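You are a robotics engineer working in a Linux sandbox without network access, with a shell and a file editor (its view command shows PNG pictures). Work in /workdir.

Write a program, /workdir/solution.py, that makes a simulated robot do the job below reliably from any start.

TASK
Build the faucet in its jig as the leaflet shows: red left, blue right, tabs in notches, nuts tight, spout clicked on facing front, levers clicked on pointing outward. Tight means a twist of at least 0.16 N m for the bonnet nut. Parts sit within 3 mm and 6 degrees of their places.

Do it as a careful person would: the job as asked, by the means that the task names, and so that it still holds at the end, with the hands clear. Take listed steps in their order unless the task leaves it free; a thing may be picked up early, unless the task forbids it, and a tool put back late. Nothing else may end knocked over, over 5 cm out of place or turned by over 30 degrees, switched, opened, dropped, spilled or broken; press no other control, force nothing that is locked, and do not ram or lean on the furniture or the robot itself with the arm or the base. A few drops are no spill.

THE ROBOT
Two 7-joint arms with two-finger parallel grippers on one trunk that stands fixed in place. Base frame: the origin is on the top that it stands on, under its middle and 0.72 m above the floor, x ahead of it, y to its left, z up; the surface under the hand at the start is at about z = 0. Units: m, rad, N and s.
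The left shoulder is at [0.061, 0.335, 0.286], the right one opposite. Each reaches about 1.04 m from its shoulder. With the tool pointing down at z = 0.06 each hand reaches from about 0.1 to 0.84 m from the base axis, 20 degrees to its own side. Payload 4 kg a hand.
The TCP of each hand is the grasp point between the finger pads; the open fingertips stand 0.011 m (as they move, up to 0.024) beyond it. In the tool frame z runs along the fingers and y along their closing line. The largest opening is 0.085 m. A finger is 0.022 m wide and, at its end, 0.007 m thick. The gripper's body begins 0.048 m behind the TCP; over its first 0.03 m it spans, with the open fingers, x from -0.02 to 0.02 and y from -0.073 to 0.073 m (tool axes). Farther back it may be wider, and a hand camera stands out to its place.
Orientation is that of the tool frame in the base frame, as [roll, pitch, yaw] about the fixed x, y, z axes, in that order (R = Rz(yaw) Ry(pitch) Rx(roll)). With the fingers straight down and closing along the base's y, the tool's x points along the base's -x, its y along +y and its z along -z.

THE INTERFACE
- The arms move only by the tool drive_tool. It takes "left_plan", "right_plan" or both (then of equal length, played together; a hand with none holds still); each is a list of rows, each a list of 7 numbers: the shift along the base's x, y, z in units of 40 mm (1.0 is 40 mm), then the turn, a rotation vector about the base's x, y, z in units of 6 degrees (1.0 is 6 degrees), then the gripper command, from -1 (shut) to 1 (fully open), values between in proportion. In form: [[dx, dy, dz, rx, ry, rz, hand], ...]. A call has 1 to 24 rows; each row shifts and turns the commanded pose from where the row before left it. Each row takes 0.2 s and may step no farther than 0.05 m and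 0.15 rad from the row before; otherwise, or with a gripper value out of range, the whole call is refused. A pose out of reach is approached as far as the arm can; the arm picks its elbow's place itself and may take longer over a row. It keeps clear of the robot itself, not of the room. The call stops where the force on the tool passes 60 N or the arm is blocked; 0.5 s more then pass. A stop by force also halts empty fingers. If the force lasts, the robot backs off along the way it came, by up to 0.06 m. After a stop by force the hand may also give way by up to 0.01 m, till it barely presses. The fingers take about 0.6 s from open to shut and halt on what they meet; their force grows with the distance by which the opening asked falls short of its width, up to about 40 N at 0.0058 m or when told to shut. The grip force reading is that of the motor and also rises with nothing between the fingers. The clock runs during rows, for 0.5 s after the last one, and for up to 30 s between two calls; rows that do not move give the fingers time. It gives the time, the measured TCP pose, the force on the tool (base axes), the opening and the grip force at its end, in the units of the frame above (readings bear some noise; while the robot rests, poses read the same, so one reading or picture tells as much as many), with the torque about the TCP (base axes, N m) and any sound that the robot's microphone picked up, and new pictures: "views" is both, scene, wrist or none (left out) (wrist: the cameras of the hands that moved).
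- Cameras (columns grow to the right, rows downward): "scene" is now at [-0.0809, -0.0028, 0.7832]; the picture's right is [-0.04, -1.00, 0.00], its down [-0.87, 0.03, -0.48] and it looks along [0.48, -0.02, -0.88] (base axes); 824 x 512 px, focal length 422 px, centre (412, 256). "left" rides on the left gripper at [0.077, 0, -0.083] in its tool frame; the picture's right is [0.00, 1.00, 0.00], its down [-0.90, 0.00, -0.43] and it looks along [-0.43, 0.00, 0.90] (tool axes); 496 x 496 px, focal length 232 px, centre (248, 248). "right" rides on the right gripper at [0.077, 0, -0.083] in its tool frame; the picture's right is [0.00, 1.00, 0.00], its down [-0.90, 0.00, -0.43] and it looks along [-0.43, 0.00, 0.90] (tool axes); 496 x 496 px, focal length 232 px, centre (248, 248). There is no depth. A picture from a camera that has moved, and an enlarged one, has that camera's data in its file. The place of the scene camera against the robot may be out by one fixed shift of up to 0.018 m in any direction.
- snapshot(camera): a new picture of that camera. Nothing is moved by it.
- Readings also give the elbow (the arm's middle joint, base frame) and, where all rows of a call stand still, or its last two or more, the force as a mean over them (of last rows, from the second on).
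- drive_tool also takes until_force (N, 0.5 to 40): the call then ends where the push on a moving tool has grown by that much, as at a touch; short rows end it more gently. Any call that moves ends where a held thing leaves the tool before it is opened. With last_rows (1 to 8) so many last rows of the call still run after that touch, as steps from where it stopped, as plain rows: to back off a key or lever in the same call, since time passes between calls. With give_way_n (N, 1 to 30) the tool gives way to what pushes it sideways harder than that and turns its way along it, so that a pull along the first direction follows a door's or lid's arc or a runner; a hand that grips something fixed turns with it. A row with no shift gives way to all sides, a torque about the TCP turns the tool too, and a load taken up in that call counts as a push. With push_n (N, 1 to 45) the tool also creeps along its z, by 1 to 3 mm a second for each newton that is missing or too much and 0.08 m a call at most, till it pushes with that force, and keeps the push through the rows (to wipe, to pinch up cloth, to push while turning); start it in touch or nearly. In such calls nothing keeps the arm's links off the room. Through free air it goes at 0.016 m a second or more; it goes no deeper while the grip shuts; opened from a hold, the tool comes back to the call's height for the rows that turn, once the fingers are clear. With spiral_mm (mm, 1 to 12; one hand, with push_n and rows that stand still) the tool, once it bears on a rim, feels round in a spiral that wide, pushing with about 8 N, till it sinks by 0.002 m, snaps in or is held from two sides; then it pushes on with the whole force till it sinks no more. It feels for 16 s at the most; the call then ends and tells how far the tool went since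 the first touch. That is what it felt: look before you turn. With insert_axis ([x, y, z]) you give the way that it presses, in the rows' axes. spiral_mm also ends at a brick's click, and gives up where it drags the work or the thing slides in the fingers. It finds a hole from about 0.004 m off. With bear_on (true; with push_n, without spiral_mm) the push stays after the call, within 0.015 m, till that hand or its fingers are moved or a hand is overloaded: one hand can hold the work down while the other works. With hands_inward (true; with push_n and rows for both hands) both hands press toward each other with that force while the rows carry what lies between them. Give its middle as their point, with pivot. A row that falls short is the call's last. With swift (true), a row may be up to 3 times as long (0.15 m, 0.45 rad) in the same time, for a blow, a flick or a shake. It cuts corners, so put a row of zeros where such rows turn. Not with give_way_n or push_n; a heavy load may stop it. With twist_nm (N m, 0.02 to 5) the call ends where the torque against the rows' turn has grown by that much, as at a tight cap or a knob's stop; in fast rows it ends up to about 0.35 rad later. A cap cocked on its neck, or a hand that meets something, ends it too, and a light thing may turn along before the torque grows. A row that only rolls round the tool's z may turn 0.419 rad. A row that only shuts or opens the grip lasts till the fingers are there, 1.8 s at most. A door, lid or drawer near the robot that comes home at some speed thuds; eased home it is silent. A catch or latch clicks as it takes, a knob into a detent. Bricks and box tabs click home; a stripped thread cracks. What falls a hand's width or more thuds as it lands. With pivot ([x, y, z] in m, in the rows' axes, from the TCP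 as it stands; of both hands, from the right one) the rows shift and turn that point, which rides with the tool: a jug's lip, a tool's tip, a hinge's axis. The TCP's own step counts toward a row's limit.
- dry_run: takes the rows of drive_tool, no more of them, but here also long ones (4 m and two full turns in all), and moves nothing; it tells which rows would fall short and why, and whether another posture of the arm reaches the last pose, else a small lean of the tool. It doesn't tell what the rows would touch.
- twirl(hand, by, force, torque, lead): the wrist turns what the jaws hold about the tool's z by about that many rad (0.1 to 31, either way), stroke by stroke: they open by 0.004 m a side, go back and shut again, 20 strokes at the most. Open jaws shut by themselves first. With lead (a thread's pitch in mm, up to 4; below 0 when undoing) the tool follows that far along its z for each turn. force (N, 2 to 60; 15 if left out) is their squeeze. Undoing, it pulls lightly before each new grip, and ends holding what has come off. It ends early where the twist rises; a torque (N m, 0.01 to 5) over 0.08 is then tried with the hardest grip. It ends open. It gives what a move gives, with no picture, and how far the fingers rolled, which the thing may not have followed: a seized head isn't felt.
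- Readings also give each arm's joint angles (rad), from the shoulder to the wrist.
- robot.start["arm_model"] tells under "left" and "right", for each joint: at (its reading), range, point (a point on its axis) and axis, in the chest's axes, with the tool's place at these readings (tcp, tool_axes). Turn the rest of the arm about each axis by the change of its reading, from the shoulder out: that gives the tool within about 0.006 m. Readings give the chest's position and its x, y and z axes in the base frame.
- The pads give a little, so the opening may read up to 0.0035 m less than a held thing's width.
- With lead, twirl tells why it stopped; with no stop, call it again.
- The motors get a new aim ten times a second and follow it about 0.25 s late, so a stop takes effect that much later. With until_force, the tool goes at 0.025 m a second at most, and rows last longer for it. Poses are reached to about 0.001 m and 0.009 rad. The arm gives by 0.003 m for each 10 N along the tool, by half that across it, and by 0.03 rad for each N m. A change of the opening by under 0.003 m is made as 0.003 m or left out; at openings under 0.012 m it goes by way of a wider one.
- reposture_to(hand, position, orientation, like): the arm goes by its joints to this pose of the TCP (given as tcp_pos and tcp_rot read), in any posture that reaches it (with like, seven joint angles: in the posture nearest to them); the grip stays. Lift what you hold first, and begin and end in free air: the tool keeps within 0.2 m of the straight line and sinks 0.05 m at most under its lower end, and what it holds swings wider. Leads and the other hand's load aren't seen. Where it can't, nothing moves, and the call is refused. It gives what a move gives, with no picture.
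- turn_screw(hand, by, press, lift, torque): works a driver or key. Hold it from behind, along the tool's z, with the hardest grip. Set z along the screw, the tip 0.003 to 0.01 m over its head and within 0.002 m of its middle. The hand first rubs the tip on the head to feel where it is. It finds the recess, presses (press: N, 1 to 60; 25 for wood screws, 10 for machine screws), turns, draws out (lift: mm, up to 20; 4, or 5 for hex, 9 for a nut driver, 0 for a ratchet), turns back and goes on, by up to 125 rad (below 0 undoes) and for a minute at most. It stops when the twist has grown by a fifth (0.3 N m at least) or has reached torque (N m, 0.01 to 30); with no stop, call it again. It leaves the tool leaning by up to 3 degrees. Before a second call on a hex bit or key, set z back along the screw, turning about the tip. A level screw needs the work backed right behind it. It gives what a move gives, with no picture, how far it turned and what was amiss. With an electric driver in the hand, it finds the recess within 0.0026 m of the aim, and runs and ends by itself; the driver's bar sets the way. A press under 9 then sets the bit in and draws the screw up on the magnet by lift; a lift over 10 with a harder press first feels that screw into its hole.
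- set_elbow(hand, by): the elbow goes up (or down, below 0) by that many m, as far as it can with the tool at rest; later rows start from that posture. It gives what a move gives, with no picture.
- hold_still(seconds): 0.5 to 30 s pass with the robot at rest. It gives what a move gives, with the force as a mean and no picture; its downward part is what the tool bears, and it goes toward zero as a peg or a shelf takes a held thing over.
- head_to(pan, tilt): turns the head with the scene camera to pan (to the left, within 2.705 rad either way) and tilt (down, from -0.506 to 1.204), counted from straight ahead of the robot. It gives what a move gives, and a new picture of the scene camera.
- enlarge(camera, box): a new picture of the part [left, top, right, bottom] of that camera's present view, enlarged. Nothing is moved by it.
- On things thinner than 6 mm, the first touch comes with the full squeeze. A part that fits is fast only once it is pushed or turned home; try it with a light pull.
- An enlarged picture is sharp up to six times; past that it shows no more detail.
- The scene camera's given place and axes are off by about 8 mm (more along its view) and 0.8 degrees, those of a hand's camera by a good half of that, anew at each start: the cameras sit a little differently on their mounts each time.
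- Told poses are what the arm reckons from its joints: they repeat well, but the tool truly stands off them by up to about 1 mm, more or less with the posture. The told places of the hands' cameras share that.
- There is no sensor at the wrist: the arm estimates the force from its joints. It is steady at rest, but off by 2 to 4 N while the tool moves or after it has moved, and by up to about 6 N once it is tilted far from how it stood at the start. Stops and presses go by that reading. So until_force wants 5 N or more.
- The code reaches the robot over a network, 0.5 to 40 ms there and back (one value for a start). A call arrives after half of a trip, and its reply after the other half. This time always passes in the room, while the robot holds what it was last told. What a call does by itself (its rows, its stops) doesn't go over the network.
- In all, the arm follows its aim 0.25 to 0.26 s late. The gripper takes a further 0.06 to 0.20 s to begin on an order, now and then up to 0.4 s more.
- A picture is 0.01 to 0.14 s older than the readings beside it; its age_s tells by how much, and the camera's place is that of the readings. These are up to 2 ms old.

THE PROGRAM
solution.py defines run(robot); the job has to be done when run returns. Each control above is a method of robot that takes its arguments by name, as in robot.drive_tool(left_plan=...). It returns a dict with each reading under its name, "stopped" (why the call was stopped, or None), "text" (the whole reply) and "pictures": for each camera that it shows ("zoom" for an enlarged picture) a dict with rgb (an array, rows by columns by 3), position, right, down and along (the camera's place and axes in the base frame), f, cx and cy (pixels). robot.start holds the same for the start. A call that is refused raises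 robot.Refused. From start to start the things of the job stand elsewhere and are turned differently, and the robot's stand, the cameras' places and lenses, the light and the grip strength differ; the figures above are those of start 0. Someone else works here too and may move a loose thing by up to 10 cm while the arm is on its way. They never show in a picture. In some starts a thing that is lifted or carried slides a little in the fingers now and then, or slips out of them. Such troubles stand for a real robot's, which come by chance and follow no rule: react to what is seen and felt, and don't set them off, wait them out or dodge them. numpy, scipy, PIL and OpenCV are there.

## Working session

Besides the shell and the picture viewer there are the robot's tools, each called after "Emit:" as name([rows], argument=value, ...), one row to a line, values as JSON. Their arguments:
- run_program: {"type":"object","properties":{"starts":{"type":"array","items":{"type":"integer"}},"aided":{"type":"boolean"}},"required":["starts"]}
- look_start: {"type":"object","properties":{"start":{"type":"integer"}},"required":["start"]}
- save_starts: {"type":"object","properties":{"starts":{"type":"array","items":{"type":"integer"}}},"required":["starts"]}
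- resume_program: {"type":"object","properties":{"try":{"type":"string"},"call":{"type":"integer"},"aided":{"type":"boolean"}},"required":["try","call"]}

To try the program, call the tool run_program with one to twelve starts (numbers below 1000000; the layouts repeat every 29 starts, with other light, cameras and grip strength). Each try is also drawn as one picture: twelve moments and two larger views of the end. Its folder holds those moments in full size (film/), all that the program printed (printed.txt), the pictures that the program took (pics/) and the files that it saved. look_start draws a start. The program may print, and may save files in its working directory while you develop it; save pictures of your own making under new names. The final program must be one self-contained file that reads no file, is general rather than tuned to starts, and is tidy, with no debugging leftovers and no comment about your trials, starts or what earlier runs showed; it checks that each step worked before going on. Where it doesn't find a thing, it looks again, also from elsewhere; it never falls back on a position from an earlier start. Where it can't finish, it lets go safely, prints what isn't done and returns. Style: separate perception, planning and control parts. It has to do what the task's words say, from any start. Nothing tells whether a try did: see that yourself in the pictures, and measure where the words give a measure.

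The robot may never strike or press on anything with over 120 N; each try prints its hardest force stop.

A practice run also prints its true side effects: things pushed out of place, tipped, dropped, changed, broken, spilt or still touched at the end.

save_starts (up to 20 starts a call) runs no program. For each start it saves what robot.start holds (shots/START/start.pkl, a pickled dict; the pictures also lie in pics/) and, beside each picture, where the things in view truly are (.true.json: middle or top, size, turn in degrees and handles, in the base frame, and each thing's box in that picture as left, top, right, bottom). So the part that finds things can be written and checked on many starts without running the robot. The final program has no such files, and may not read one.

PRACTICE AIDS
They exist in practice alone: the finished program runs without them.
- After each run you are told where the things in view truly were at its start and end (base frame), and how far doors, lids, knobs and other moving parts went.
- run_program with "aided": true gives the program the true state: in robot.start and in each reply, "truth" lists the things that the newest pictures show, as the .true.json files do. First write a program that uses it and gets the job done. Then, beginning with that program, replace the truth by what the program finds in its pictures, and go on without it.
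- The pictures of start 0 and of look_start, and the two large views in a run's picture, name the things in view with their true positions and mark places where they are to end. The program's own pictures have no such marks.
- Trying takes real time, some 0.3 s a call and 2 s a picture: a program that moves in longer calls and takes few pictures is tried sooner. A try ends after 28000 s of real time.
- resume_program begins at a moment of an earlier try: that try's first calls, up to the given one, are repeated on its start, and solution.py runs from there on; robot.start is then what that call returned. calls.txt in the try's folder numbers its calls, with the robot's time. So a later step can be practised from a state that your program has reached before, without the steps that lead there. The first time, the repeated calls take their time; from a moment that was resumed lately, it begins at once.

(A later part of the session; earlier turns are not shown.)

Emit:
run_program(starts=[1,2,4], aided=true)

```text
start 1: the program ran to its end; ended at 1344 s after 1009 calls; force stops 0; side effects: none; picture: runs/020_start1/film.png
truly, at the start (base frame, m): red valve cartridge middle [0.667, 0.112, 0.042], turned -25.0 degrees; packing ring middle [0.63, 0.082, 0.022], turned 180.0 degrees; handle bell middle [0.265, 0.077, 0.035], turned 180.0 degrees; blue valve cartridge middle [0.564, 0.17, 0.03], turned 106.0 degrees; packing ring middle [0.63, 0.017, 0.022], turned 180.0 degrees; handle bell middle [0.265, -0.008, 0.035], turned 180.0 degrees; spout collar middle [0.538, -0.033, 0.023], turned 106.0 degrees; lift rod middle [0.64, -0.053, 0.051], turned -180.0 degrees; bonnet nut middle [0.713, 0.091, 0.02], turned 19.0 degrees; red dot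 lever middle [0.135, 0.053, 0.024], turned 90.0 degrees; bonnet nut middle [0.695, 0.012, 0.02], turned 180.0 degrees; blue dot lever middle [0.195, 0.053, 0.024], turned -90.0 degrees; gooseneck spout middle [0.415, -0.058, 0.082], turned -90.0 degrees; faucet body middle [0.42, 0.062, 0.06], turned 180.0 degrees; leaflet middle [0.406, -0.274, 0.133], turned -180.0 degrees; faucet parts board middle [0.42, -0.008, 0.036], turned 180.0 degrees
truly, at the end (base frame, m): red valve cartridge middle [0.472, 0.062, 0.094], turned 0.0 degrees; packing ring middle [0.472, 0.061, 0.092], turned 159.0 degrees; handle bell middle [0.472, 0.061, 0.087], turned -163.0 degrees; blue valve cartridge middle [0.37, 0.061, 0.094], turned 0.0 degrees; handle bell middle [0.37, 0.061, 0.087], turned -172.0 degrees; spout collar middle [0.42, 0.062, 0.075], turned 90.0 degrees; lift rod middle [0.421, 0.041, 0.103], turned 176.0 degrees; bonnet nut middle [0.369, 0.061, 0.089], turned -149.0 degrees; red dot lever middle [0.495, 0.063, 0.125], turned -179.0 degrees; bonnet nut middle [0.471, 0.062, 0.089], turned 47.0 degrees; blue dot lever middle [0.227, 0.041, 0.021], turned 131.0 degrees; gooseneck spout middle [0.42, 0.107, 0.157], turned 180.0 degrees; leaflet middle [0.406, -0.274, 0.133], turned -180.0 degrees
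right bell: the fingers did not close on the part
right bell: the fingers did not close on the part
right bell: the fingers did not close on the part
right bell: the fingers did not close on the part
right bell: the fingers did not close on the part
right bell: the fingers did not close on the part
right bell: the fingers did not close on the part
lift rod: the part is not to be seen at its place
right lever: the part slipped out of the fingers
right lever: no loose blue lever is to be seen
right lever: no loose blue lever is to be seen
right lever: no loose blue lever is to be seen
right lever: no loose blue lever is to be seen
right lever: no loose blue lever is to be seen
right lever: no loose blue lever is to be seen
right lever: no loose blue lever is to be seen
right lever: no loose blue lever is to be seen
Giving up: the right lever could not be fitted
Not fitted: right lever

start 2: the program ran to its end; ended at 292 s after 219 calls; force stops 0; side effects: none; picture: runs/020_start2/film.png
truly, at the start (base frame, m): red valve cartridge middle [0.595, -0.05, 0.042], turned 121.0 degrees; packing ring middle [0.63, 0.082, 0.022], turned 180.0 degrees; handle bell middle [0.265, 0.077, 0.035], turned -180.0 degrees; blue valve cartridge middle [0.576, 0.167, 0.03], turned 4.0 degrees; packing ring middle [0.63, 0.017, 0.022], turned 180.0 degrees; handle bell middle [0.193, -0.034, 0.035], turned 147.0 degrees; spout collar middle [0.717, -0.058, 0.023], turned 41.0 degrees; lift rod middle [0.64, -0.053, 0.051], turned -180.0 degrees; bonnet nut middle [0.702, 0.066, 0.02], turned -148.0 degrees; red dot lever middle [0.135, 0.053, 0.024], turned 90.0 degrees; bonnet nut middle [0.695, 0.012, 0.02], turned 180.0 degrees; blue dot lever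 middle [0.195, 0.053, 0.024], turned -90.0 degrees; gooseneck spout middle [0.415, -0.058, 0.082], turned -90.0 degrees; leaflet middle [0.411, -0.278, 0.133], turned 179.0 degrees; faucet body middle [0.42, 0.062, 0.06], turned 180.0 degrees; faucet parts board middle [0.42, -0.008, 0.036], turned 180.0 degrees
truly, at the end (base frame, m): red valve cartridge middle [0.472, 0.062, 0.099], turned 180.0 degrees; packing ring middle [0.63, 0.082, 0.022], turned 180.0 degrees; handle bell middle [0.265, 0.077, 0.035], turned 180.0 degrees; blue valve cartridge middle [0.576, 0.167, 0.03], turned 4.0 degrees; packing ring middle [0.63, 0.017, 0.022], turned 180.0 degrees; handle bell middle [0.193, -0.034, 0.035], turned 147.0 degrees; spout collar middle [0.717, -0.058, 0.023], turned 41.0 degrees; lift rod middle [0.64, -0.053, 0.051], turned 180.0 degrees; bonnet nut middle [0.702, 0.066, 0.02], turned -148.0 degrees; red dot lever middle [0.135, 0.053, 0.024], turned 90.0 degrees; bonnet nut middle [0.695, 0.012, 0.02], turned 180.0 degrees; blue dot lever middle [0.195, 0.053, 0.024], turned -90.0 degrees; gooseneck spout middle [0.415, -0.058, 0.082], turned -90.0 degrees; leaflet middle [0.411, -0.278, 0.133], turned 179.0 degrees
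Giving up: the left cartridge could not be fitted
Not fitted: left cartridge, right cartridge, left ring, right ring, left nut, right nut, collar, left bell, right bell, lift rod, spout, left lever, right lever

start 4: the program ran to its end; ended at 1185 s after 789 calls; force stops 0; side effects: none; picture: runs/020_start4/film.png
truly, at the start (base frame, m): red valve cartridge middle [0.698, -0.047, 0.042], turned 138.0 degrees; packing ring middle [0.63, 0.082, 0.022], turned 180.0 degrees; handle bell middle [0.294, 0.002, 0.035], turned -37.0 degrees; blue valve cartridge middle [0.521, -0.066, 0.042], turned -153.0 degrees; packing ring middle [0.63, 0.017, 0.022], turned 180.0 degrees; handle bell middle [0.193, -0.026, 0.035], turned -13.0 degrees; spout collar middle [0.544, 0.066, 0.023], turned 76.0 degrees; lift rod middle [0.64, -0.053, 0.051], turned -180.0 degrees; bonnet nut middle [0.695, 0.082, 0.02], turned 180.0 degrees; red dot lever middle [0.135, 0.053, 0.024], turned 90.0 degrees; bonnet nut middle [0.695, 0.012, 0.02], turned 180.0 degrees; blue dot lever middle [0.195, 0.053, 0.024], turned -90.0 degrees; gooseneck spout middle [0.415, -0.058, 0.082], turned -90.0 degrees; leaflet middle [0.427, -0.279, 0.133], turned 180.0 degrees; faucet body middle [0.42, 0.062, 0.06], turned 180.0 degrees; faucet parts board middle [0.42, -0.008, 0.036], turned 180.0 degrees
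truly, at the end (base frame, m): red valve cartridge middle [0.472, 0.062, 0.094], turned -180.0 degrees; packing ring middle [0.472, 0.062, 0.092], turned -45.0 degrees; handle bell middle [0.472, 0.062, 0.087], turned -9.0 degrees; blue valve cartridge middle [0.369, 0.062, 0.094], turned 179.0 degrees; packing ring middle [0.37, 0.062, 0.092], turned -137.0 degrees; handle bell middle [0.369, 0.061, 0.087], turned 5.0 degrees; spout collar middle [0.421, 0.061, 0.075], turned -4.0 degrees; lift rod middle [0.421, 0.039, 0.103], turned 167.0 degrees; bonnet nut middle [0.471, 0.063, 0.089], turned 48.0 degrees; red dot lever middle [0.495, 0.063, 0.125], turned -180.0 degrees; bonnet nut middle [0.369, 0.061, 0.089], turned 32.0 degrees; blue dot lever middle [0.345, 0.061, 0.125], turned -180.0 degrees; gooseneck spout middle [0.421, 0.107, 0.157], turned 179.0 degrees; leaflet middle [0.427, -0.279, 0.133], turned 180.0 degrees
left ring: the part slipped out of the fingers
left bell: the fingers did not close on the part
right bell: the fingers did not close on the part
The faucet is built.
```

```bash
cd /workdir; tail -qn1 runs/020*/log.txt; grep -v "settle\|<look\|dry_run" runs/020_start2/log.txt | cut -c1-200 | sed -n '/fill left cart/,$p' | head -70
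```

```text
1009 END cpu 159.48 wait 2380.64 real 2541.2
 219 END cpu 42.96 wait 463.95 real 511.78
 789 END cpu 164.92 wait 2276.68 real 2443.78
  32 fill left cartridge ==================== t 50.5 cpu 14.12 wait 60.9
  32  inspect
  37   <locate red cartridge 0.56 [594.9 -50.4  12.5   0.   31.3] ERR[-0.1 -0.4  0.5  0.   0.3] (1.1s)
  38  <plan_step mounts True cost 0.27 pitch 0 open 22.8 22.8 [594.9 -50.4  70.5   0.    0.  151.3] [471.   61.7 122.    0.    0.  210. ] 
  38  take
  41   <quality 0.62 [595.1 -50.4  12.5   0.1  31.2] ERR[ 0.  -0.4  0.5  0.1  0.2] 
  45   . drive_tool {'until_force': 9} t 76.7 [595.2 -50.4  70.4] F [-1.  -1.5  0.7] w 22.8 None 
  46  <take opening 8.8 of 8.8 
  48  insert
  51   <fit_in_hand 0.83 change [0.2 0.2 0.2] [ 0.   0.2 -0.7] ERR[ 0.3  0.2 -0.   0.1  0.8] 
  55   <hold_at miss [-0.1  0.1 -0.3] [ 0.  -0.2 -0.3] 
  56   . drive_tool {'until_force': 6} t 88.4 [470.8  62.  141. ] F [-1.4 -1.3  1.4] w 8.8 stopped in row 5 (left hand): the force on the tool changed by as much 
  56   <push_on at [ 0.1 18.   0.2 -0.3] 
  56  drive_home
  57   . drive_tool {'until_force': 18} t 90.8 [471.   61.9 136.1] F [-1.6  0.4 -0.1] w 8.8 stopped in row 10 (left hand): the force on the tool changed by as muc 
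  59  examine
  65   <refit_body 0.69 [ 419.5   62.1    0.     0.  -179.9] 
  65   <locate red cartridge 0.63 [470.9  61.5  77.4   0.   88.9] ERR[-0.1 -0.5  0.4  0.  -0.1] 
  65  <examine off place [ 0.8 13.3  0.  -1.2] fast False ERR[-0.1 -0.5  0.4  0.  -0.1] (3.5s)
  65  press
  73   . drive_tool {'until_force': 35} t 113.3 [474.1  59.4 158.6] F [-2.1  1.1  1.3] w 0.0 stopped in row 11 (left hand): the force on the tool changed by as muc 
  74  examine
  80   <refit_body 0.62 [ 419.4   62.6   -0.     0.  -179.9] 
  80   <locate red cartridge 0.53 [469.6  62.8  75.1   6.4  89.2] ERR[ 0.1 -0.4 -0.1  0.4  0.2] 
  80  <examine off place [ 0.9 11.2  6.3 -0.8] fast False ERR[ 0.1 -0.4 -0.1  0.4  0.2] (3.5s)
  80  press
  86   . drive_tool {'until_force': 40} t 131.3 [474.8  58.3 158.3] F [-0.5 -0.1  2.5] w 0.0 stopped in row 11 (left hand): the force on the tool changed by as muc 
  87   . drive_tool {'push_n': 45} t 133.8 [474.8  58.2 157.8] F [-11.3   6.9  44.3] w 0.0 None 
  88  examine
  96   <refit_body 0.69 [419.7  62.4  -0.1   0.  179.9] 
  96   <locate red cartridge 0.67 [469.8  62.7  74.2   6.9  88.6] ERR[ 0.5 -0.6  0.   0.9 -1.4] 
  96  <examine off place [ 1.1 10.4  6.8 -1. ] fast False ERR[ 0.5 -0.6  0.   0.9 -1.4] (3.1s)
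  96  press
 103   . drive_tool {'until_force': 40} t 154.0 [475.1  57.8 157.9] F [-1.6 -0.2  4. ] w 0.0 stopped in row 11 (left hand): the force on the tool changed by as muc 
 104   . drive_tool {'push_n': 45} t 156.6 [475.5  57.8 157.2] F [-12.2   7.5  43.8] w 0.0 None 
 105  examine
 114   <refit_body 0.67 [420.   62.1   0.1   0.  179.8] 
 114   <locate red cartridge 0.68 [470.4  62.6  74.4   6.2  89.8] ERR[-0.4 -0.7  0.2  0.2 -0.2] 
 114  <examine off place [ 1.  10.3  6.2  0.2] fast False ERR[-0.4 -0.7  0.2  0.2 -0.2] (3.4s)
 114  rework
 114   take
 117    <quality 0.63 [470.4  62.4  74.4   6.1  89.8] ERR[-0.3 -0.9  0.3  0.1 -0.2] 
 119    . drive_tool {'until_force': 9} t 174.3 [474.1  58.3 131.6] F [-0.7  0.4 -0.3] w 22.8 None 
 124   <take opening 8.8 of 8.8 
 126   <hold_at miss [-0.1  0.  -0.4] [ 0.3  0.1 -0.1] 
 127   . drive_tool {'until_force': 6} t 180.9 [470.8  61.8 131.5] F [-0.9 -0.4 -1.3] w 8.8 stopped in row 3 (left hand): the force on the tool changed by as much 
 127   <push_on at [ 0.1 10.2  0.4 -0.1] 
 127   drive_home
 128    . drive_tool {'until_force': 18} t 182.8 [471.5  61.4 130.6] F [ 1.  -1.6 -0.5] w 8.8 stopped in row 7 (left hand): the force on the tool changed by as much 
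 130  examine
 136   <refit_body 0.66 [ 419.5   62.5    0.     0.  -180. ] 
 136   <locate red cartridge 0.65 [470.5  62.6  72.9   3.2  89.6] ERR[-0.1 -0.4 -0.2  0.2 -0.4] 
 136  <examine off place [ 0.1  8.9  3.1 -0.5] fast False ERR[-0.1 -0.4 -0.2  0.2 -0.4] (2.0s)
 136  press
 144   . drive_tool {'until_force': 35} t 201.4 [473.4  60.5 156.2] F [-3.3 -0.7  3.4] w 0.0 stopped in row 11 (left hand): the force on the tool changed by as muc 
 145  examine
 151   <refit_body 0.69 [419.3  62.5   0.    0.  180. ] 
 151   <locate red cartridge 0.65 [469.5  63.1  72.5   5.7  90. ] ERR[-0.2  0.2  0.3  0.7 -0. ] 
 151  <examine off place [1.  8.5 5.6 0.2] fast False ERR[-0.2  0.2  0.3  0.7 -0. ] (3.7s)
 151  press
 159   . drive_tool {'until_force': 40} t 220.5 [474.8  59.  156. ] F [-1.9  0.1  1.5] w 0.0 stopped in row 11 (left hand): the force on the tool changed by as muc 
 160   . drive_tool {'push_n': 45} t 223.1 [474.9  58.9 154.9] F [-13.7   8.4  45.1] w 0.0 None 
 161  examine
 169   <refit_body 0.68 [419.7  62.2   0.    0.  179.9] 
 169   <locate red cartridge 0.63 [470.   62.8  71.6   5.3  91.3] ERR[0.2 0.  0.5 0.3 0.3] 
 169  <examine off place [0.9 7.7 5.2 1.5] fast False ERR[0.2 0.  0.5 0.3 0.3] (3.6s)
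 169  press
 177   . drive_tool {'until_force': 40} t 243.8 [474.3  59.4 155.1] F [-1.   0.1  3.7] w 0.0 stopped in row 11 (left hand): the force on the tool changed by as muc 
 178   . drive_tool {'push_n': 45} t 246.3 [474.9  59.3 154.3] F [-11.5   8.2  44.3] w 0.0 None 
 179  examine
```

View /workdir/runs/020_start4/film.png

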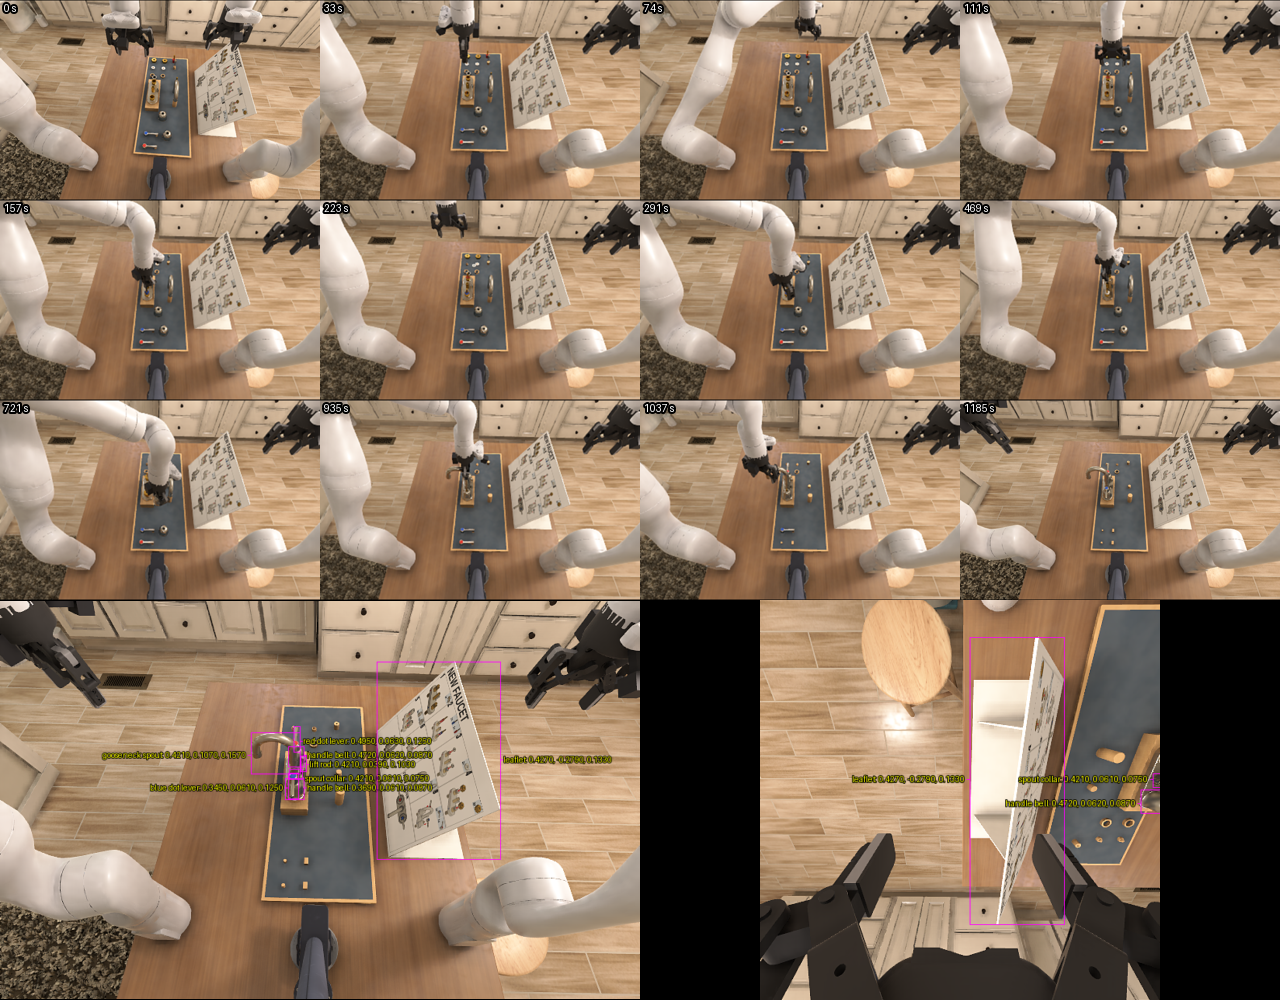

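```bash
cd /workdir && grep -v "settle\|<look\|dry_run\|refit_body" runs/020_start4/log.txt | cut -c1-190 | sed 's/stopped in row [0-9]* (left hand): //; s/the force on the tool changed by.*/TOUCH/' | sed -n '/fill left cart/,$p' | awk '!/<locate/ || /^ *[0-9]+   <locate/' | head -300
```

```text
  34 fill left cartridge ==================== t 51.5 cpu 16.47 wait 62.07
  34  inspect
  39   <locate red cartridge 0.46 [698.  -46.5  12.8   0.   47.7] ERR[-0.1  0.5  0.8  0.  -0.3] (1.1s)
  40  <plan_step mounts True cost 1.12 pitch 10 open 22.8 22.8 [695.8 -45.4  70.6  -4.6  -8.9 152.7] [468.9  61.2 121.7   2.7  -9.7 195. ] 
  40  take
  43   <quality 0.64 [698.6 -46.5  12.8   0.3  47.6] ERR[ 0.4  0.4  0.8  0.3 -0.4] 
  49   . drive_tool {'until_force': 9} t 81.3 [696.9 -45.5  70.5] F [ 0.6 -1.  -1.8] w 22.4 None 
  54  <take opening 8.8 of 8.8 
  56  insert
  59   <fit_in_hand 0.8 change [0.  0.1 0.2] [0.4 0.2 0.2] ERR[ 0.1 -0.2  0.4  0.5 -0.2] 
  62   <hold_at miss [0.1 0.2 0.2] [ 0.3 -0.3  0.2] 
  63   . drive_tool {'until_force': 6} t 94.4 [469.1  61.4 139.2] F [-0.4  0.1 -0.5] w 8.8 TOUCH
  63   <push_on at [ 0.5 17.6  0.4  0.2] 
  63  drive_home
  64   . drive_tool {'until_force': 18} t 98.1 [468.7  61.3 121.5] F [-0.7  0.1  0.4] w 8.8 TOUCH
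  66  examine
  73   <locate red cartridge 0.44 [471.4  62.3  62.9   0.   86.9] ERR[ 0.4  0.3 -1.1  0.  -3.1] 
  73  <examine off place [ 1.2 -0.7  0.1 -3.6] fast False ERR[ 0.4  0.3 -1.1  0.  -3.1] (2.8s)
  73 fill right cartridge ==================== t 109.1 cpu 20.9 wait 147.7
  73  inspect
  78   <locate blue cartridge 0.57 [521.7 -65.8  12.8   0.  116.8] ERR[ 0.7  0.2  0.8  0.  -0.2] (1.0s)
  79  <plan_step mounts True cost 0.15 pitch 0 open 22.8 22.8 [521.7 -65.8  70.7   0.   -0.  131.8] [368.6  62.2 121.5   0.1  -0.  105.5] 
  79  take
  82   <quality 0.61 [521.4 -66.7  12.9   0.6 117.5] ERR[ 0.2 -0.5  0.9  0.6  0.5] 
  88   . drive_tool {'until_force': 9} t 125.2 [520.8 -66.1  70.6] F [ 0.2 -0.2  0.3] w 23.1 None 
  93  <take opening 8.8 of 8.8 
  95  insert
  98   <fit_in_hand 0.74 change [ 0.  -0.   0.3] [ 0.8 -0.2 -0.4] ERR[-0.5 -0.9  0.6 -0.2  0.9] 
 102   <hold_at miss [0.4 0.3 0.3] [ 0.  -0.1 -0.1] 
 103   . drive_tool {'until_force': 6} t 138.8 [369.3  61.6 140.4] F [-0.2 -1.2 -0.4] w 8.8 TOUCH
 103   <push_on at [ 0.7 18.4  0.1 -0.1] 
 103  drive_home
 104   . drive_tool {'until_force': 18} t 141.0 [369.5  61.7 135.7] F [ 0.1 -1.9 -3.9] w 8.8 TOUCH
 106  examine
 112   <locate blue cartridge 0.52 [369.1  62.3  75.9   0.   88.9] ERR[ 0.1  0.3 -1.1 -1.  -0.1] 
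 112  <examine off place [ 0.6 12.6  0.1 -1.3] fast False ERR[ 0.1  0.3 -1.1 -1.  -0.1] (3.9s)
 112  press
 120   . drive_tool {'until_force': 35} t 162.1 [369.9  61.7 148.5] F [0.1 0.6 1.8] w 0.0 TOUCH
 121  examine
 127   <locate blue cartridge 0.58 [368.1  63.4  64.9   3.4  89.1] ERR[ 0.2 -0.   0.8  0.4  0.1] 
 127  <examine off place [ 0.7  1.4  3.3 -1. ] fast False ERR[ 0.2 -0.   0.8  0.4  0.1] (2.6s)
 127  press
 135   . drive_tool {'until_force': 40} t 179.5 [370.3  60.4 148.3] F [-0.3  0.2  0.3] w 0.0 TOUCH
 136   . drive_tool {'push_n': 45} t 182.0 [370.5  60.  148.1] F [-7.2  9.4 45.1] w 0.0 None 
 137  examine
 145   <locate blue cartridge 0.57 [368.6  62.9  65.2   3.5  89.7] ERR[ 0.7 -0.6  1.1 -0.5  0.7] 
 145  <examine off place [ 0.7  1.3  3.4 -0.4] fast False ERR[ 0.7 -0.6  1.1 -0.5  0.7] (2.4s)
 145 fill left ring ==================== t 191.0 cpu 31.37 wait 286.88
 145  inspect
 150   <locate ring 0.84 [630.5  82.1  20.8   0.    0.5] ERR[0.5 0.1 0.8 0.  0. ] 
 151  <plan_step mounts True cost 3.22 pitch 0 open 37.2 37.2 [630.5  82.1  45.3   0.   -0.  180.5] [471.   62.5 114.5   0.1  -0.  135.1] 
 151  take
 154   <quality 0.75 [630.8  81.7  20.8   0.    0.5] ERR[ 0.8 -0.3  0.7  0.   0. ] 
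 159   . drive_tool {'until_force': 9} t 207.5 [631.2  81.9  45.2] F [ 1.1  0.5 -0.6] w 37.6 None 
 164  <take opening 23.1 of 23.2 
 166  insert
 167   . drive_tool {} t 214.6 [631.2  81.  160.8] F [ 0.6  0.  -1.9] w 0.0 the held thing left the tool; the comman 
 167   SETBACK insert the part slipped out of the fingers
 167  make_safe
 168  inspect
 174   <locate ring 0.05 [622.6  77.2 136.6   0.   -0.2] ERR[ -1.4  40.2 124.6   0.    0. ] 
 174   <locate ring 0.08 [617.2  75.4 144.1  52.5  32.5] ERR[ -5.5  39.3 131.3  52.5   0. ] 
 174  survey
 189   spot_parts
 189   <spot_parts ['ring', 'rod', 'blue lever', 'red lever', 'spout', 'nut', 'nut', 'collar', 'bell', 'bell'] (8.4s)
 189   spot_parts
 189   <spot_parts ['ring'] (1.6s)
 189  inspect
 194   <locate ring 0.58 [624.4  36.2  12.8   0.   -0.2] ERR[ 0.4 -0.8  0.8  0.   0. ] 
 195  <plan_step mounts True cost 5.13 pitch 0 open 37.2 37.2 [624.4  36.2  37.3  -0.   -0.  104.8] [471.   62.5 114.5   0.1  -0.  135.1] 
 195  take
 198   <quality 0.66 [623.8  36.2  12.8   0.   -0.2] ERR[-0.2 -0.8  0.7  0.   0. ] 
 204   . drive_tool {'until_force': 9} t 264.8 [623.4  35.9  36.7] F [-0.3 -0.5 -0.9] w 37.6 None 
 209  <take opening 23.1 of 23.2 
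 211  insert
 214   <fit_in_hand 0.7 change [-0.2  0.2  0.5] [-0.1 -0.3 -0. ] ERR[ 0.4 -0.2  0.7  0.2  0. ] 
 218   <hold_at miss [ 0.2  0.4 -0.2] [-0.1  0.3  0. ] 
 219   . drive_tool {'until_force': 6} t 280.2 [471.2  62.6 116. ] F [-0.8  0.4  0.6] w 23.1 TOUCH
 219   <push_on at [0.2 0.5 0.3 0. ] 
 219  drive_home
 221  examine
 227   <locate ring 0.67 [471.1  62.3  90.4   0.   29.1] ERR[ 0.1 -0.7  0.4  0.   0. ] 
 227  <examine off place [0.6 0.4 0.1 0. ] fast False ERR[ 0.1 -0.7  0.4  0.   0. ] (3.7s)
 227 fill right ring ==================== t 290.9 cpu 47.89 wait 437.31
 227  inspect
 231   <locate ring 0.81 [629.9  16.4  20.2   0.   -0. ] ERR[-0.1 -0.6  0.1  0.   0. ] 
 232  <plan_step mounts True cost 3.51 pitch 0 open 37.2 37.2 [629.9  16.4  44.7   0.   -0.   90. ] [368.6  62.3 114.5   0.1  -0.  134.8] 
 232  take
 235   <quality 0.79 [629.9  17.2  20.2   0.   -0. ] ERR[-0.1  0.2  0.2  0.   0. ] 
 241   . drive_tool {'until_force': 9} t 306.1 [629.8  17.3  44.4] F [-0.3  1.  -1.3] w 37.6 None 
 242  <take opening 23.1 of 23.2 
 244  insert
 247   <fit_in_hand 0.74 change [0.1 0.2 0.7] [-0.2 -0.2  0. ] ERR[-0.5  0.5 -0.5  0.2  0. ] 
 251   <hold_at miss [-0.4 -0.1 -0.7] [ 0.2  0.1 -0.1] 
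 252   . drive_tool {'until_force': 6} t 316.8 [368.1  62.9 148.2] F [-1.  -0.3 -1. ] w 23.1 TOUCH
 252   <push_on at [ 0.6 33.4  0.2  0. ] 
 253   <fit_in_hand 0.76 change [-0.3 -0.1  0.4] [-0.2  0.4  0. ] ERR[-0.9  0.1 -1.  -1.8  0. ] 
 259   <hold_at miss [-0.5 -0.4 -0.2] [-0.3 -0.1 -0. ] 
 260   . drive_tool {'until_force': 6} t 323.8 [368.8  62.  114.6] F [ 0.7 -1.3  3.1] w 23.1 None 
 260   <push_on at [ 0.3 -0.6  0.3  0. ] 
 260  drive_home
 262  examine
 268   <locate ring 0.72 [368.9  61.6  88.2   0.   44.9] ERR[-0.1 -0.4 -1.8 -3.   0. ] 
 268  <examine off place [ 0.6 -1.5  0.1  0. ] fast False ERR[-0.1 -0.4 -1.8 -3.   0. ] (5.3s)
 268 fill left nut ==================== t 336.2 cpu 54.65 wait 520.94
 268  inspect
 272   <locate nut 0.54 [695.7  81.8  12.9   0.   -0.3] ERR[ 0.7 -0.2  0.9  0.  -0.3] 
 273  <plan_step mounts True cost 1.28 pitch 0 open 45 45 [695.7  81.8  40.1  -0.   -0.  149.7] [471.2  62.3 107.9   0.1  -0.  150.1] 
 273  take
 276   <quality 0.72 [695.3  81.7  13.    0.1  -0.1] ERR[ 0.3 -0.4  1.   0.1 -0.1] 
 282   . drive_tool {'until_force': 9} t 350.0 [695.5  81.9  39.5] F [-1.  -1.  -0.4] w 45.1 None 
 285  <take opening 30.8 of 31 
 287  insert
 290   <fit_in_hand 0.84 change [-0.   0.2  0.6] [ 0.3 -0.6 -0.1] ERR[ 0.3 -0.6 -0.1  0.6  0.3] 
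 294   <hold_at miss [-0.4 -0.2 -0.4] [-0.2 -0.   0.1] 
 295   . drive_tool {'until_force': 6} t 365.0 [471.2  62.5 114.3] F [ 0.3 -0.8  0. ] w 30.8 TOUCH
 295   <push_on at [0.2 5.7 0.  0. ] 
 295  drive_home
 296   . twirl {'by': 31, 'force': 15, 'torque': 0.35, 'lead': 1.5} t 430.1 [471.2  61.7 110.8] F [ 0.6 -1.3 -1.7] w 47.3 None 
 297   . twirl {'by': 31, 'force': 15, 'torque': 0.35, 'lead': 1.5} t 469.0 [470.7  61.2 109.4] F [ 1.2 -0.8 -0.7] w 47.3 the twist at the wrist rose to the torque asked for 
 299  examine
 305   <locate nut 0.34 [471.2  62.9  80.8   0.  -12.7] ERR[ 0.2 -0.1 -0.2  0.  -0.7] 
 305  <examine off place [0.1 0.1 0.1 0. ] fast True ERR[ 0.2 -0.1 -0.2  0.  -0.7] (3.9s)
 305 fill right nut ==================== t 479.9 cpu 59.64 wait 933.39
 305  inspect
 309   <locate nut 0.47 [694.8  11.6  11.7   0.   60.2] ERR[-0.2 -0.4 -0.2  0.   0.2] 
 310  <plan_step mounts True cost 2.9 pitch 0 open 45 45 [694.8  11.6  38.9  -0.    0.  150.2] [369.2  61.2 107.8   0.1  -0.  135.9] 
 310  take
 313   <quality 0.69 [694.7  11.6  11.8   0.1  60. ] ERR[-0.2 -0.4 -0.1  0.1  0. ] 
 319   . drive_tool {'until_force': 9} t 496.6 [694.6  11.1  38.5] F [ 0.  -1.2  0. ] w 44.9 None 
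 324  <take opening 30.8 of 31 
 326  insert
 329   <fit_in_hand 0.84 change [0.2 0.2 2.1] [ 0.2 -0.8 -0.1] ERR[-0.2 -0.9  0.6  0.7 -0. ] 
 333   <hold_at miss [ 0.3 -0.6  0.1] [0.1 0.4 0.1] 
 334   . drive_tool {'until_force': 6} t 512.9 [368.5  61.4 116. ] F [ 0.2 -0.5  0.8] w 30.8 TOUCH
 334   <push_on at [0.8 6.4 0.5 0. ] 
 334  drive_home
 335   . twirl {'by': 31, 'force': 15, 'torque': 0.35, 'lead': 1.5} t 577.9 [369.1  62.6 112.1] F [ 0.5 -0.5 -1. ] w 47.3 None 
 336   . twirl {'by': 31, 'force': 15, 'torque': 0.35, 'lead': 1.5} t 616.7 [368.6  63.2 110.7] F [ 0.6 -1.1 -0.9] w 47.3 the twist at the wrist rose to the torque asked for 
 338  examine
 344   <locate nut 0.45 [368.8  61.4  79.9   0.   31.9] ERR[-0.2 -0.6 -1.1  0.  -0.1] 
 344  <examine off place [ 0.5 -0.5  0.1  0. ] fast True ERR[-0.2 -0.6 -1.1  0.  -0.1] (6.4s)
 344 fill collar ==================== t 632.3 cpu 67.16 wait 1369.21
 344  inspect
 348   <locate collar 0.73 [544.2  65.6  11.4   0.   -8.4] ERR[ 0.2 -0.4 -0.6  0.   0. ] 
 349  <plan_step mounts True cost 2.03 pitch 0 open 43 40 [544.2  65.6  36.8   0.   -0.  201.6] [420.2  62.2  88.7   0.1  -0.  120.6] 
 349  take
 352   <quality 0.73 [543.1  65.4  11.5   0.3  -8.4] ERR[-0.8 -0.6 -0.5  0.3  0. ] 
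 358   . drive_tool {'until_force': 9} t 647.5 [543.6  65.8  37.2] F [ 0.8 -1.  -1.2] w 42.9 None 
 363  <take opening 34.1 of 34 
 365  insert
 369   <fit_in_hand 0.89 change [ 0.3 -0.  -0.4] [ 0.  -0.3 -0. ] ERR[-0.4  0.5  0.1  0.6  0. ] 
 373   <hold_at miss [ 0.4  0.7 -0.4] [0.4 0.2 0.1] 
 374   . drive_tool {'until_force': 6} t 665.2 [419.9  61.9  89.1] F [ 0.  -0.5 -1.5] w 34.1 TOUCH
 374   <push_on at [0.4 0.4 0.4 0. ] 
 374  drive_home
 376  examine
 382   <locate collar 0.43 [419.9  61.5  65.2   0.  -94.3] ERR[-0.1  0.5  1.2  0.   0. ] 
 382  <examine off place [0.5 1.1 0.1 0. ] fast False ERR[-0.1  0.5  1.2  0.   0. ] (4.9s)
 382 fill left bell ==================== t 676.6 cpu 73.1 wait 1435.89
 382  inspect
 386   <locate bell 0.48 [294.1   1.9  12.4   0.   -2.1] ERR[ 0.1 -0.1  0.4  0.   0. ] 
 387  <plan_step mounts True cost 0.92 pitch 0 open 49.4 57.4 [294.1   1.9  47.1  -0.   -0.  117.9] [470.7  62.3  98.9   0.1  -0.  150.4] 
 387  take
 390   <quality 0.7 [293.6   2.   12.4   0.2  -2.2] ERR[-0.3 -0.1  0.4  0.2  0. ] 
 396   . drive_tool {'until_force': 9} t 690.6 [293.9   2.2  47. ] F [ 0.3 -1.1 -1.7] w 49.3 None 
 403   SETBACK take the fingers did not close on the part
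 403  make_safe
 403  inspect
 409   <locate bell 0.61 [293.7   2.3  11.4   0.    1.4] ERR[-0.3  0.3 -0.6  0.   0. ] 
 410  <plan_step mounts True cost 0.46 pitch 0 open 49.4 57.4 [293.7   2.3  46.1   0.   -0.  121.4] [470.7  62.3  98.9   0.1  -0.  150.4] 
 410  take
 413   <quality 0.65 [293.2   2.8  11.6   0.2   1.4] ERR[-0.9  0.8 -0.4  0.2  0. ] 
 419   . drive_tool {'until_force': 9} t 712.4 [293.4   3.1  46.1] F [ 1.  -1.7 -1.6] w 49.3 None 
 424  <take opening 44.4 of 43.4 
 426  insert
 429   <fit_in_hand 0.83 change [-0.2  0.1 -0.5] [-0.1 -1.1  0.1] ERR[-0.6  0.3  0.8  1.2  0. ] 
 432   <hold_at miss [-0.   0.   0.2] [-0.1  0.1 -0.1] 
 433   . drive_tool {'until_force': 6} t 728.7 [470.6  62.3  98.4] F [-0.5 -0.6  3.9] w 44.4 None 
 433   <push_on at [0.3 0.1 0.3 0. ] 
 433  drive_home
 435  examine
 441   <locate bell 0.4 [471.4  61.7  63.5   0.   47.4] ERR[ 0.4 -0.3 -0.5  0.   0. ] 
 441  <examine off place [ 1.  -0.5  0.1  0. ] fast False ERR[ 0.4 -0.3 -0.5  0.   0. ] (4.7s)
 441 fill right bell ==================== t 740.4 cpu 79.43 wait 1537.36
 441  inspect
 445   <locate bell 0.64 [193.  -26.2  12.7   0.  119.2] ERR[ 0.  -0.2  0.7  0.   0. ] 
 446  <plan_step mounts True cost 0.41 pitch 0 open 57.4 57.4 [193.  -26.2  47.5  -0.    0.  104.2] [368.4  61.5  98.6   0.1  -0.  135.1] 
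 446  take
 449   <quality 0.68 [192.9 -25.8  12.8   0.2 119.1] ERR[-0.1  0.1  0.8  0.2  0. ] 
 455   . drive_tool {'until_force': 9} t 753.1 [192.7 -26.1  47.6] F [ 0.3 -1.5 -1.3] w 57.2 None 
 459   SETBACK take the fingers did not close on the part
 459  make_safe
 459  inspect
 465   <locate bell 0.65 [193.  -25.2  10.5   0.  116.3] ERR[-0.   0.8 -1.5  0.   0. ] 
 466  <plan_step mounts True cost 0.41 pitch 0 open 57.4 57.4 [193.  -25.2  45.2   0.   -0.  116.3] [368.4  61.5  98.6   0.1  -0.  135.1] 
 466  take
 469   <quality 0.53 [191.9 -25.   10.8   0.  116.3] ERR[-1.1  1.  -1.2  0.   0. ] 
 472   . drive_tool {'until_force': 9} t 771.1 [191.6 -25.2  45.7] F [-0.4 -0.3 -1. ] w 57.2 None 
 475  <take opening 44.4 of 43.4 
 477  insert
 480   <fit_in_hand 0.83 change [ 0.3  0.5 -1.1] [-0.2 -0.9  0. ] ERR[-0.4  0.  -0.2  0.7  0. ] 
 484   <hold_at miss [ 0.1  0.2 -0.4] [-0.   0.4 -0. ] 
 485   . drive_tool {'until_force': 6} t 787.0 [367.8  62.5  97.6] F [-0.5 -1.   0.3] w 44.4 TOUCH
 485   <push_on at [0.5 0.2 0.4 0. ] 
 485  drive_home
 487  examine
 493   <locate bell 0.52 [369.3  61.5  64.    0.  132.4] ERR[ 0.3  0.5 -0.   0.   0. ] 
 493  <examine off place [0.5 0.2 0.1 0. ] fast False ERR[ 0.3  0.5 -0.   0.   0. ] (5.9s)
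 493 fill lift rod ==================== t 799.8 cpu 87.03 wait 1630.93
 493  inspect
 497   <locate rod 0.71 [639.8 -53.1  11.2   0.  179.1] ERR[-0.2 -0.1 -0.8  0.   0. ] 
 498  <plan_step mounts True cost 0.93 pitch 10 open 27.6 27.6 [637.5 -51.7  95.   -5.1  -8.6 149.1] [418.5  40.9 147.5  -6.9  -7.1 135.3] 
 498  take
 501   <quality 0.65 [639.4 -52.8  11.3   0.2 179.1] ERR[-0.7  0.1 -0.7  0.2  0. ] 
 507   . drive_tool {'until_force': 9} t 813.4 [637.2 -51.4  95. ] F [ 1.2 -0.4 -1.3] w 27.9 None 
 512  <take opening 13.6 of 13.6 
 514  insert
 517   <fit_in_hand 0.77 change [-0.2 -0.3 -0.4] [0.4 0.  0.1] ERR[-0.1  0.8 -0.3  0.5  0. ] 
 521   <hold_at miss [ 0.2 -0.1 -0.8] [ 0.3 -0.2 -0. ] 
 522   . drive_tool {'until_force': 6} t 827.8 [418.9  40.5 147.1] F [ 0.7 -0.8  1.9] w 13.6 None 
 522   <push_on at [ 0.3 -0.3  0.4  0. ] 
 522  drive_home
 524  examine
 530   <locate rod 0.42 [419.6  37.   65.5   0.  165.1] ERR[-0.5 -1.   1.5 -3.   0. ] 
 530  <examine off place [2.7 1.5 0.1 0. ] fast False ERR[-0.5 -1.   1.5 -3.   0. ] (6.4s)
 530  rework
 530   take
 533    <quality 0.63 [419.5  36.1  65.5   0.3 165. ] ERR[-0.6 -2.   1.5 -2.7  0. ] 
 539    . drive_tool {'until_force': 9} t 851.6 [418.8  35.3 149.6] F [-0.4 -1.4 -0.5] w 27.3 None 
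 544   <take opening 13.6 of 13.6 
 547   <hold_at miss [-0.1 -0.2 -0.3] [-0.4  0.  -0. ] 
 548   . drive_tool {'until_force': 6} t 858.6 [421.1  39.1 149.5] F [-0.3 -2.  -1.3] w 13.6 TOUCH
 548   <push_on at [0.2 1.4 0.2 0. ] 
 548   drive_home
 550  examine
 556   <locate rod 0.56 [419.9  41.8  64.3   4.3 165.4] ERR[-0.5  1.3  0.2  1.3  0. ] 
 556  <examine off place [3.  0.3 4.2 0. ] fast False ERR[-0.5  1.3  0.2  1.3  0. ] (6.6s)
 556  rework
 556   take
 559    <quality 0.71 [419.6  41.3  64.3   4.1 165.4] ERR[-0.7  0.9  0.2  1.1  0. ] 
 562    . drive_tool {'until_force': 9} t 879.6 [416.6  35.5 147.6] F [ 0.2 -0.2 -1.4] w 27.9 None 
 567   <take opening 13.6 of 13.6 
 571   <hold_at miss [0.1 0.2 0.3] [ 0.3 -0.   0. ] 
 572   . drive_tool {'until_force': 6} t 887.0 [420.4  38.6 147.7] F [-0.9  1.3  2.6] w 13.6 None 
 572   <push_on at [ 0.4 -0.   0.2  0. ] 
 572   drive_home
 574  examine
 580   <locate rod 0.71 [420.3  38.5  64.6   0.  164.8] ERR[ 0.3 -0.5  0.6  0.   0. ] 
 580  <examine off place [0.4 0.4 0.1 0. ] fast False ERR[ 0.3 -0.5  0.6  0.   0. ] (6.6s)
 580 fill spout ==================== t 901.4 cpu 107.7 wait 1802.39
 580  inspect
 585   <locate spout 0.37 [ 460.5  -58.2   11.6    0.  -179.9] ERR[ 0.6 -0.2 -1.7  0.   0.1] 
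 586  <plan_step mounts True cost 0.37 pitch 0 open 34.8 34.8 [460.5 -58.1 103.4  -0.   -0.  180.1] [420.2  61.7 178.    0.1  -0.   90.4] 
 586  take
 589   <quality 0.34 [ 459.8  -58.8   11.6    0.4 -179.3] ERR[ 0.4 -1.4 -1.5  0.4  0.7] 
 593   . drive_tool {'until_force': 9} t 915.3 [460.9 -58.8 103.8] F [ 0.1 -0.7 -0.2] w 34.8 None 
 598  <take opening 20.9 of 20.8 
 600  insert
 604   <fit_in_hand 0.59 change [-0.5 -0.3  0. ] [ 0.1 -0.  -0.1] ERR[-1.5 -0.8 -1.9 -0.6  1.7] 
 608   <hold_at miss [-0.6  0.1  0.4] [ 0.1 -0.3  0.3] 
 609   . drive_tool {'until_force': 6} t 932.8 [419.5  61.6 178.8] F [ 0.8 -0.7  0.3] w 20.9 TOUCH
 609   <push_on at [0.1 0.4 0.4 0.3] 
 609  drive_home
 610   . drive_tool {'until_force': 22} t 935.0 [419.8  61.6 177.6] F [ 0.9 -0.9  0.6] w 20.9 TOUCH
 612  examine
 618   <locate spout 0.35 [420.4  62.3  86.    0.   89.3] ERR[-0.1  0.1 -2.3  0.   0.3] 
 618  <examine off place [ 0.3 -0.2  0.1 -1.6] fast True ERR[-0.1  0.1 -2.3  0.   0.3] (3.3s)
 618 fill left lever ==================== t 946.6 cpu 112.15 wait 1880.83
 618  inspect
 623   <locate red lever 0.35 [ 135.7   76.6    9.6    0.  -102. ] ERR[ -4.4  -0.   -1.8   0.  -12. ] 
 624  <plan_step mounts True cost 1.2 pitch 0 open 36.8 36.8 [135.7  76.6  39.7  -0.    0.   78. ] [471.6  62.7 143.8   0.1  -0.  180.9] 
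 624  take
 630   <quality 0.43 [ 135.3   77.8    9.7    0.1 -100.5] ERR[ -4.1   1.1  -1.7   0.1 -10.5] 
 636   . drive_tool {'until_force': 9} t 969.0 [134.9  78.4  39.7] F [ 0.3 -1.6 -0.6] w 36.7 None 
 641  <take opening 22.4 of 22.8 
 643  insert
 647   <fit_in_hand 0.54 change [-0.2  0.2 -0.3] [-0.1 -0.6 -0.7] ERR[ -0.2  -5.1  -1.3  -0.9 -11.7] 
 651   <hold_at miss [ 0.3  0.3 -0.2] [0.  0.1 0.4] 
 652   . drive_tool {'until_force': 6} t 986.7 [471.8  62.4 141.5] F [-2.  -1.3 -1. ] w 22.4 None 
 652   <push_on at [ 0.9 -1.6  0.2  0.4] 
 652  drive_home
 653   . drive_tool {'until_force': 12} t 988.2 [471.9  62.3 141.4] F [-1.3 -1.  -0.7] w 22.0 TOUCH
 655  examine
 663   <locate red lever 0.57 [471.1  61.8 112.9   5.3  18.8] ERR[-0.5  0.6 -1.3  0.3  0.8] 
 663  <examine off place [ 0.4 -0.9  5.5 18.5] fast False ERR[-0.5  0.6 -1.3  0.3  0.8] (7.4s)
 663  rework
 663   take
 667    <quality 0.65 [471.   61.6 113.    5.2  18.1] ERR[-0.5  0.  -1.2  0.2  0.1] 
 673    . drive_tool {'until_force': 9} t 1016.0 [473.6  63.1 143.8] F [-0.5 -0.5 -1.2] w 36.3 None 
 677   <take opening 22.4 of 22.8 
 681   <hold_at miss [0.4 0.1 0. ] [ 0.2 -0.2  0. ] 
 682   . drive_tool {'until_force': 6} t 1023.3 [470.3  62.2 144. ] F [ 3.4 -0.8  1.5] w 22.4 None 
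 682   <push_on at [ 0.  -1.6  0.2  0. ] 
 682   drive_home
 683    . drive_tool {'until_force': 12} t 1024.9 [470.2  62.2 144. ] F [ 1.8 -0.6  0.8] w 22.4 TOUCH
 685  examine
 694   <locate red lever 0.46 [471.2  62.3 112.7   3.9   0.1] ERR[ 0.  -0.2 -1.1 -1.1  0.1] 
 694  <examine off place [ 0.4 -0.9  4.   0.4] fast False ERR[ 0.  -0.2 -1.1 -1.1  0.1] (7.2s)
 694  press
```

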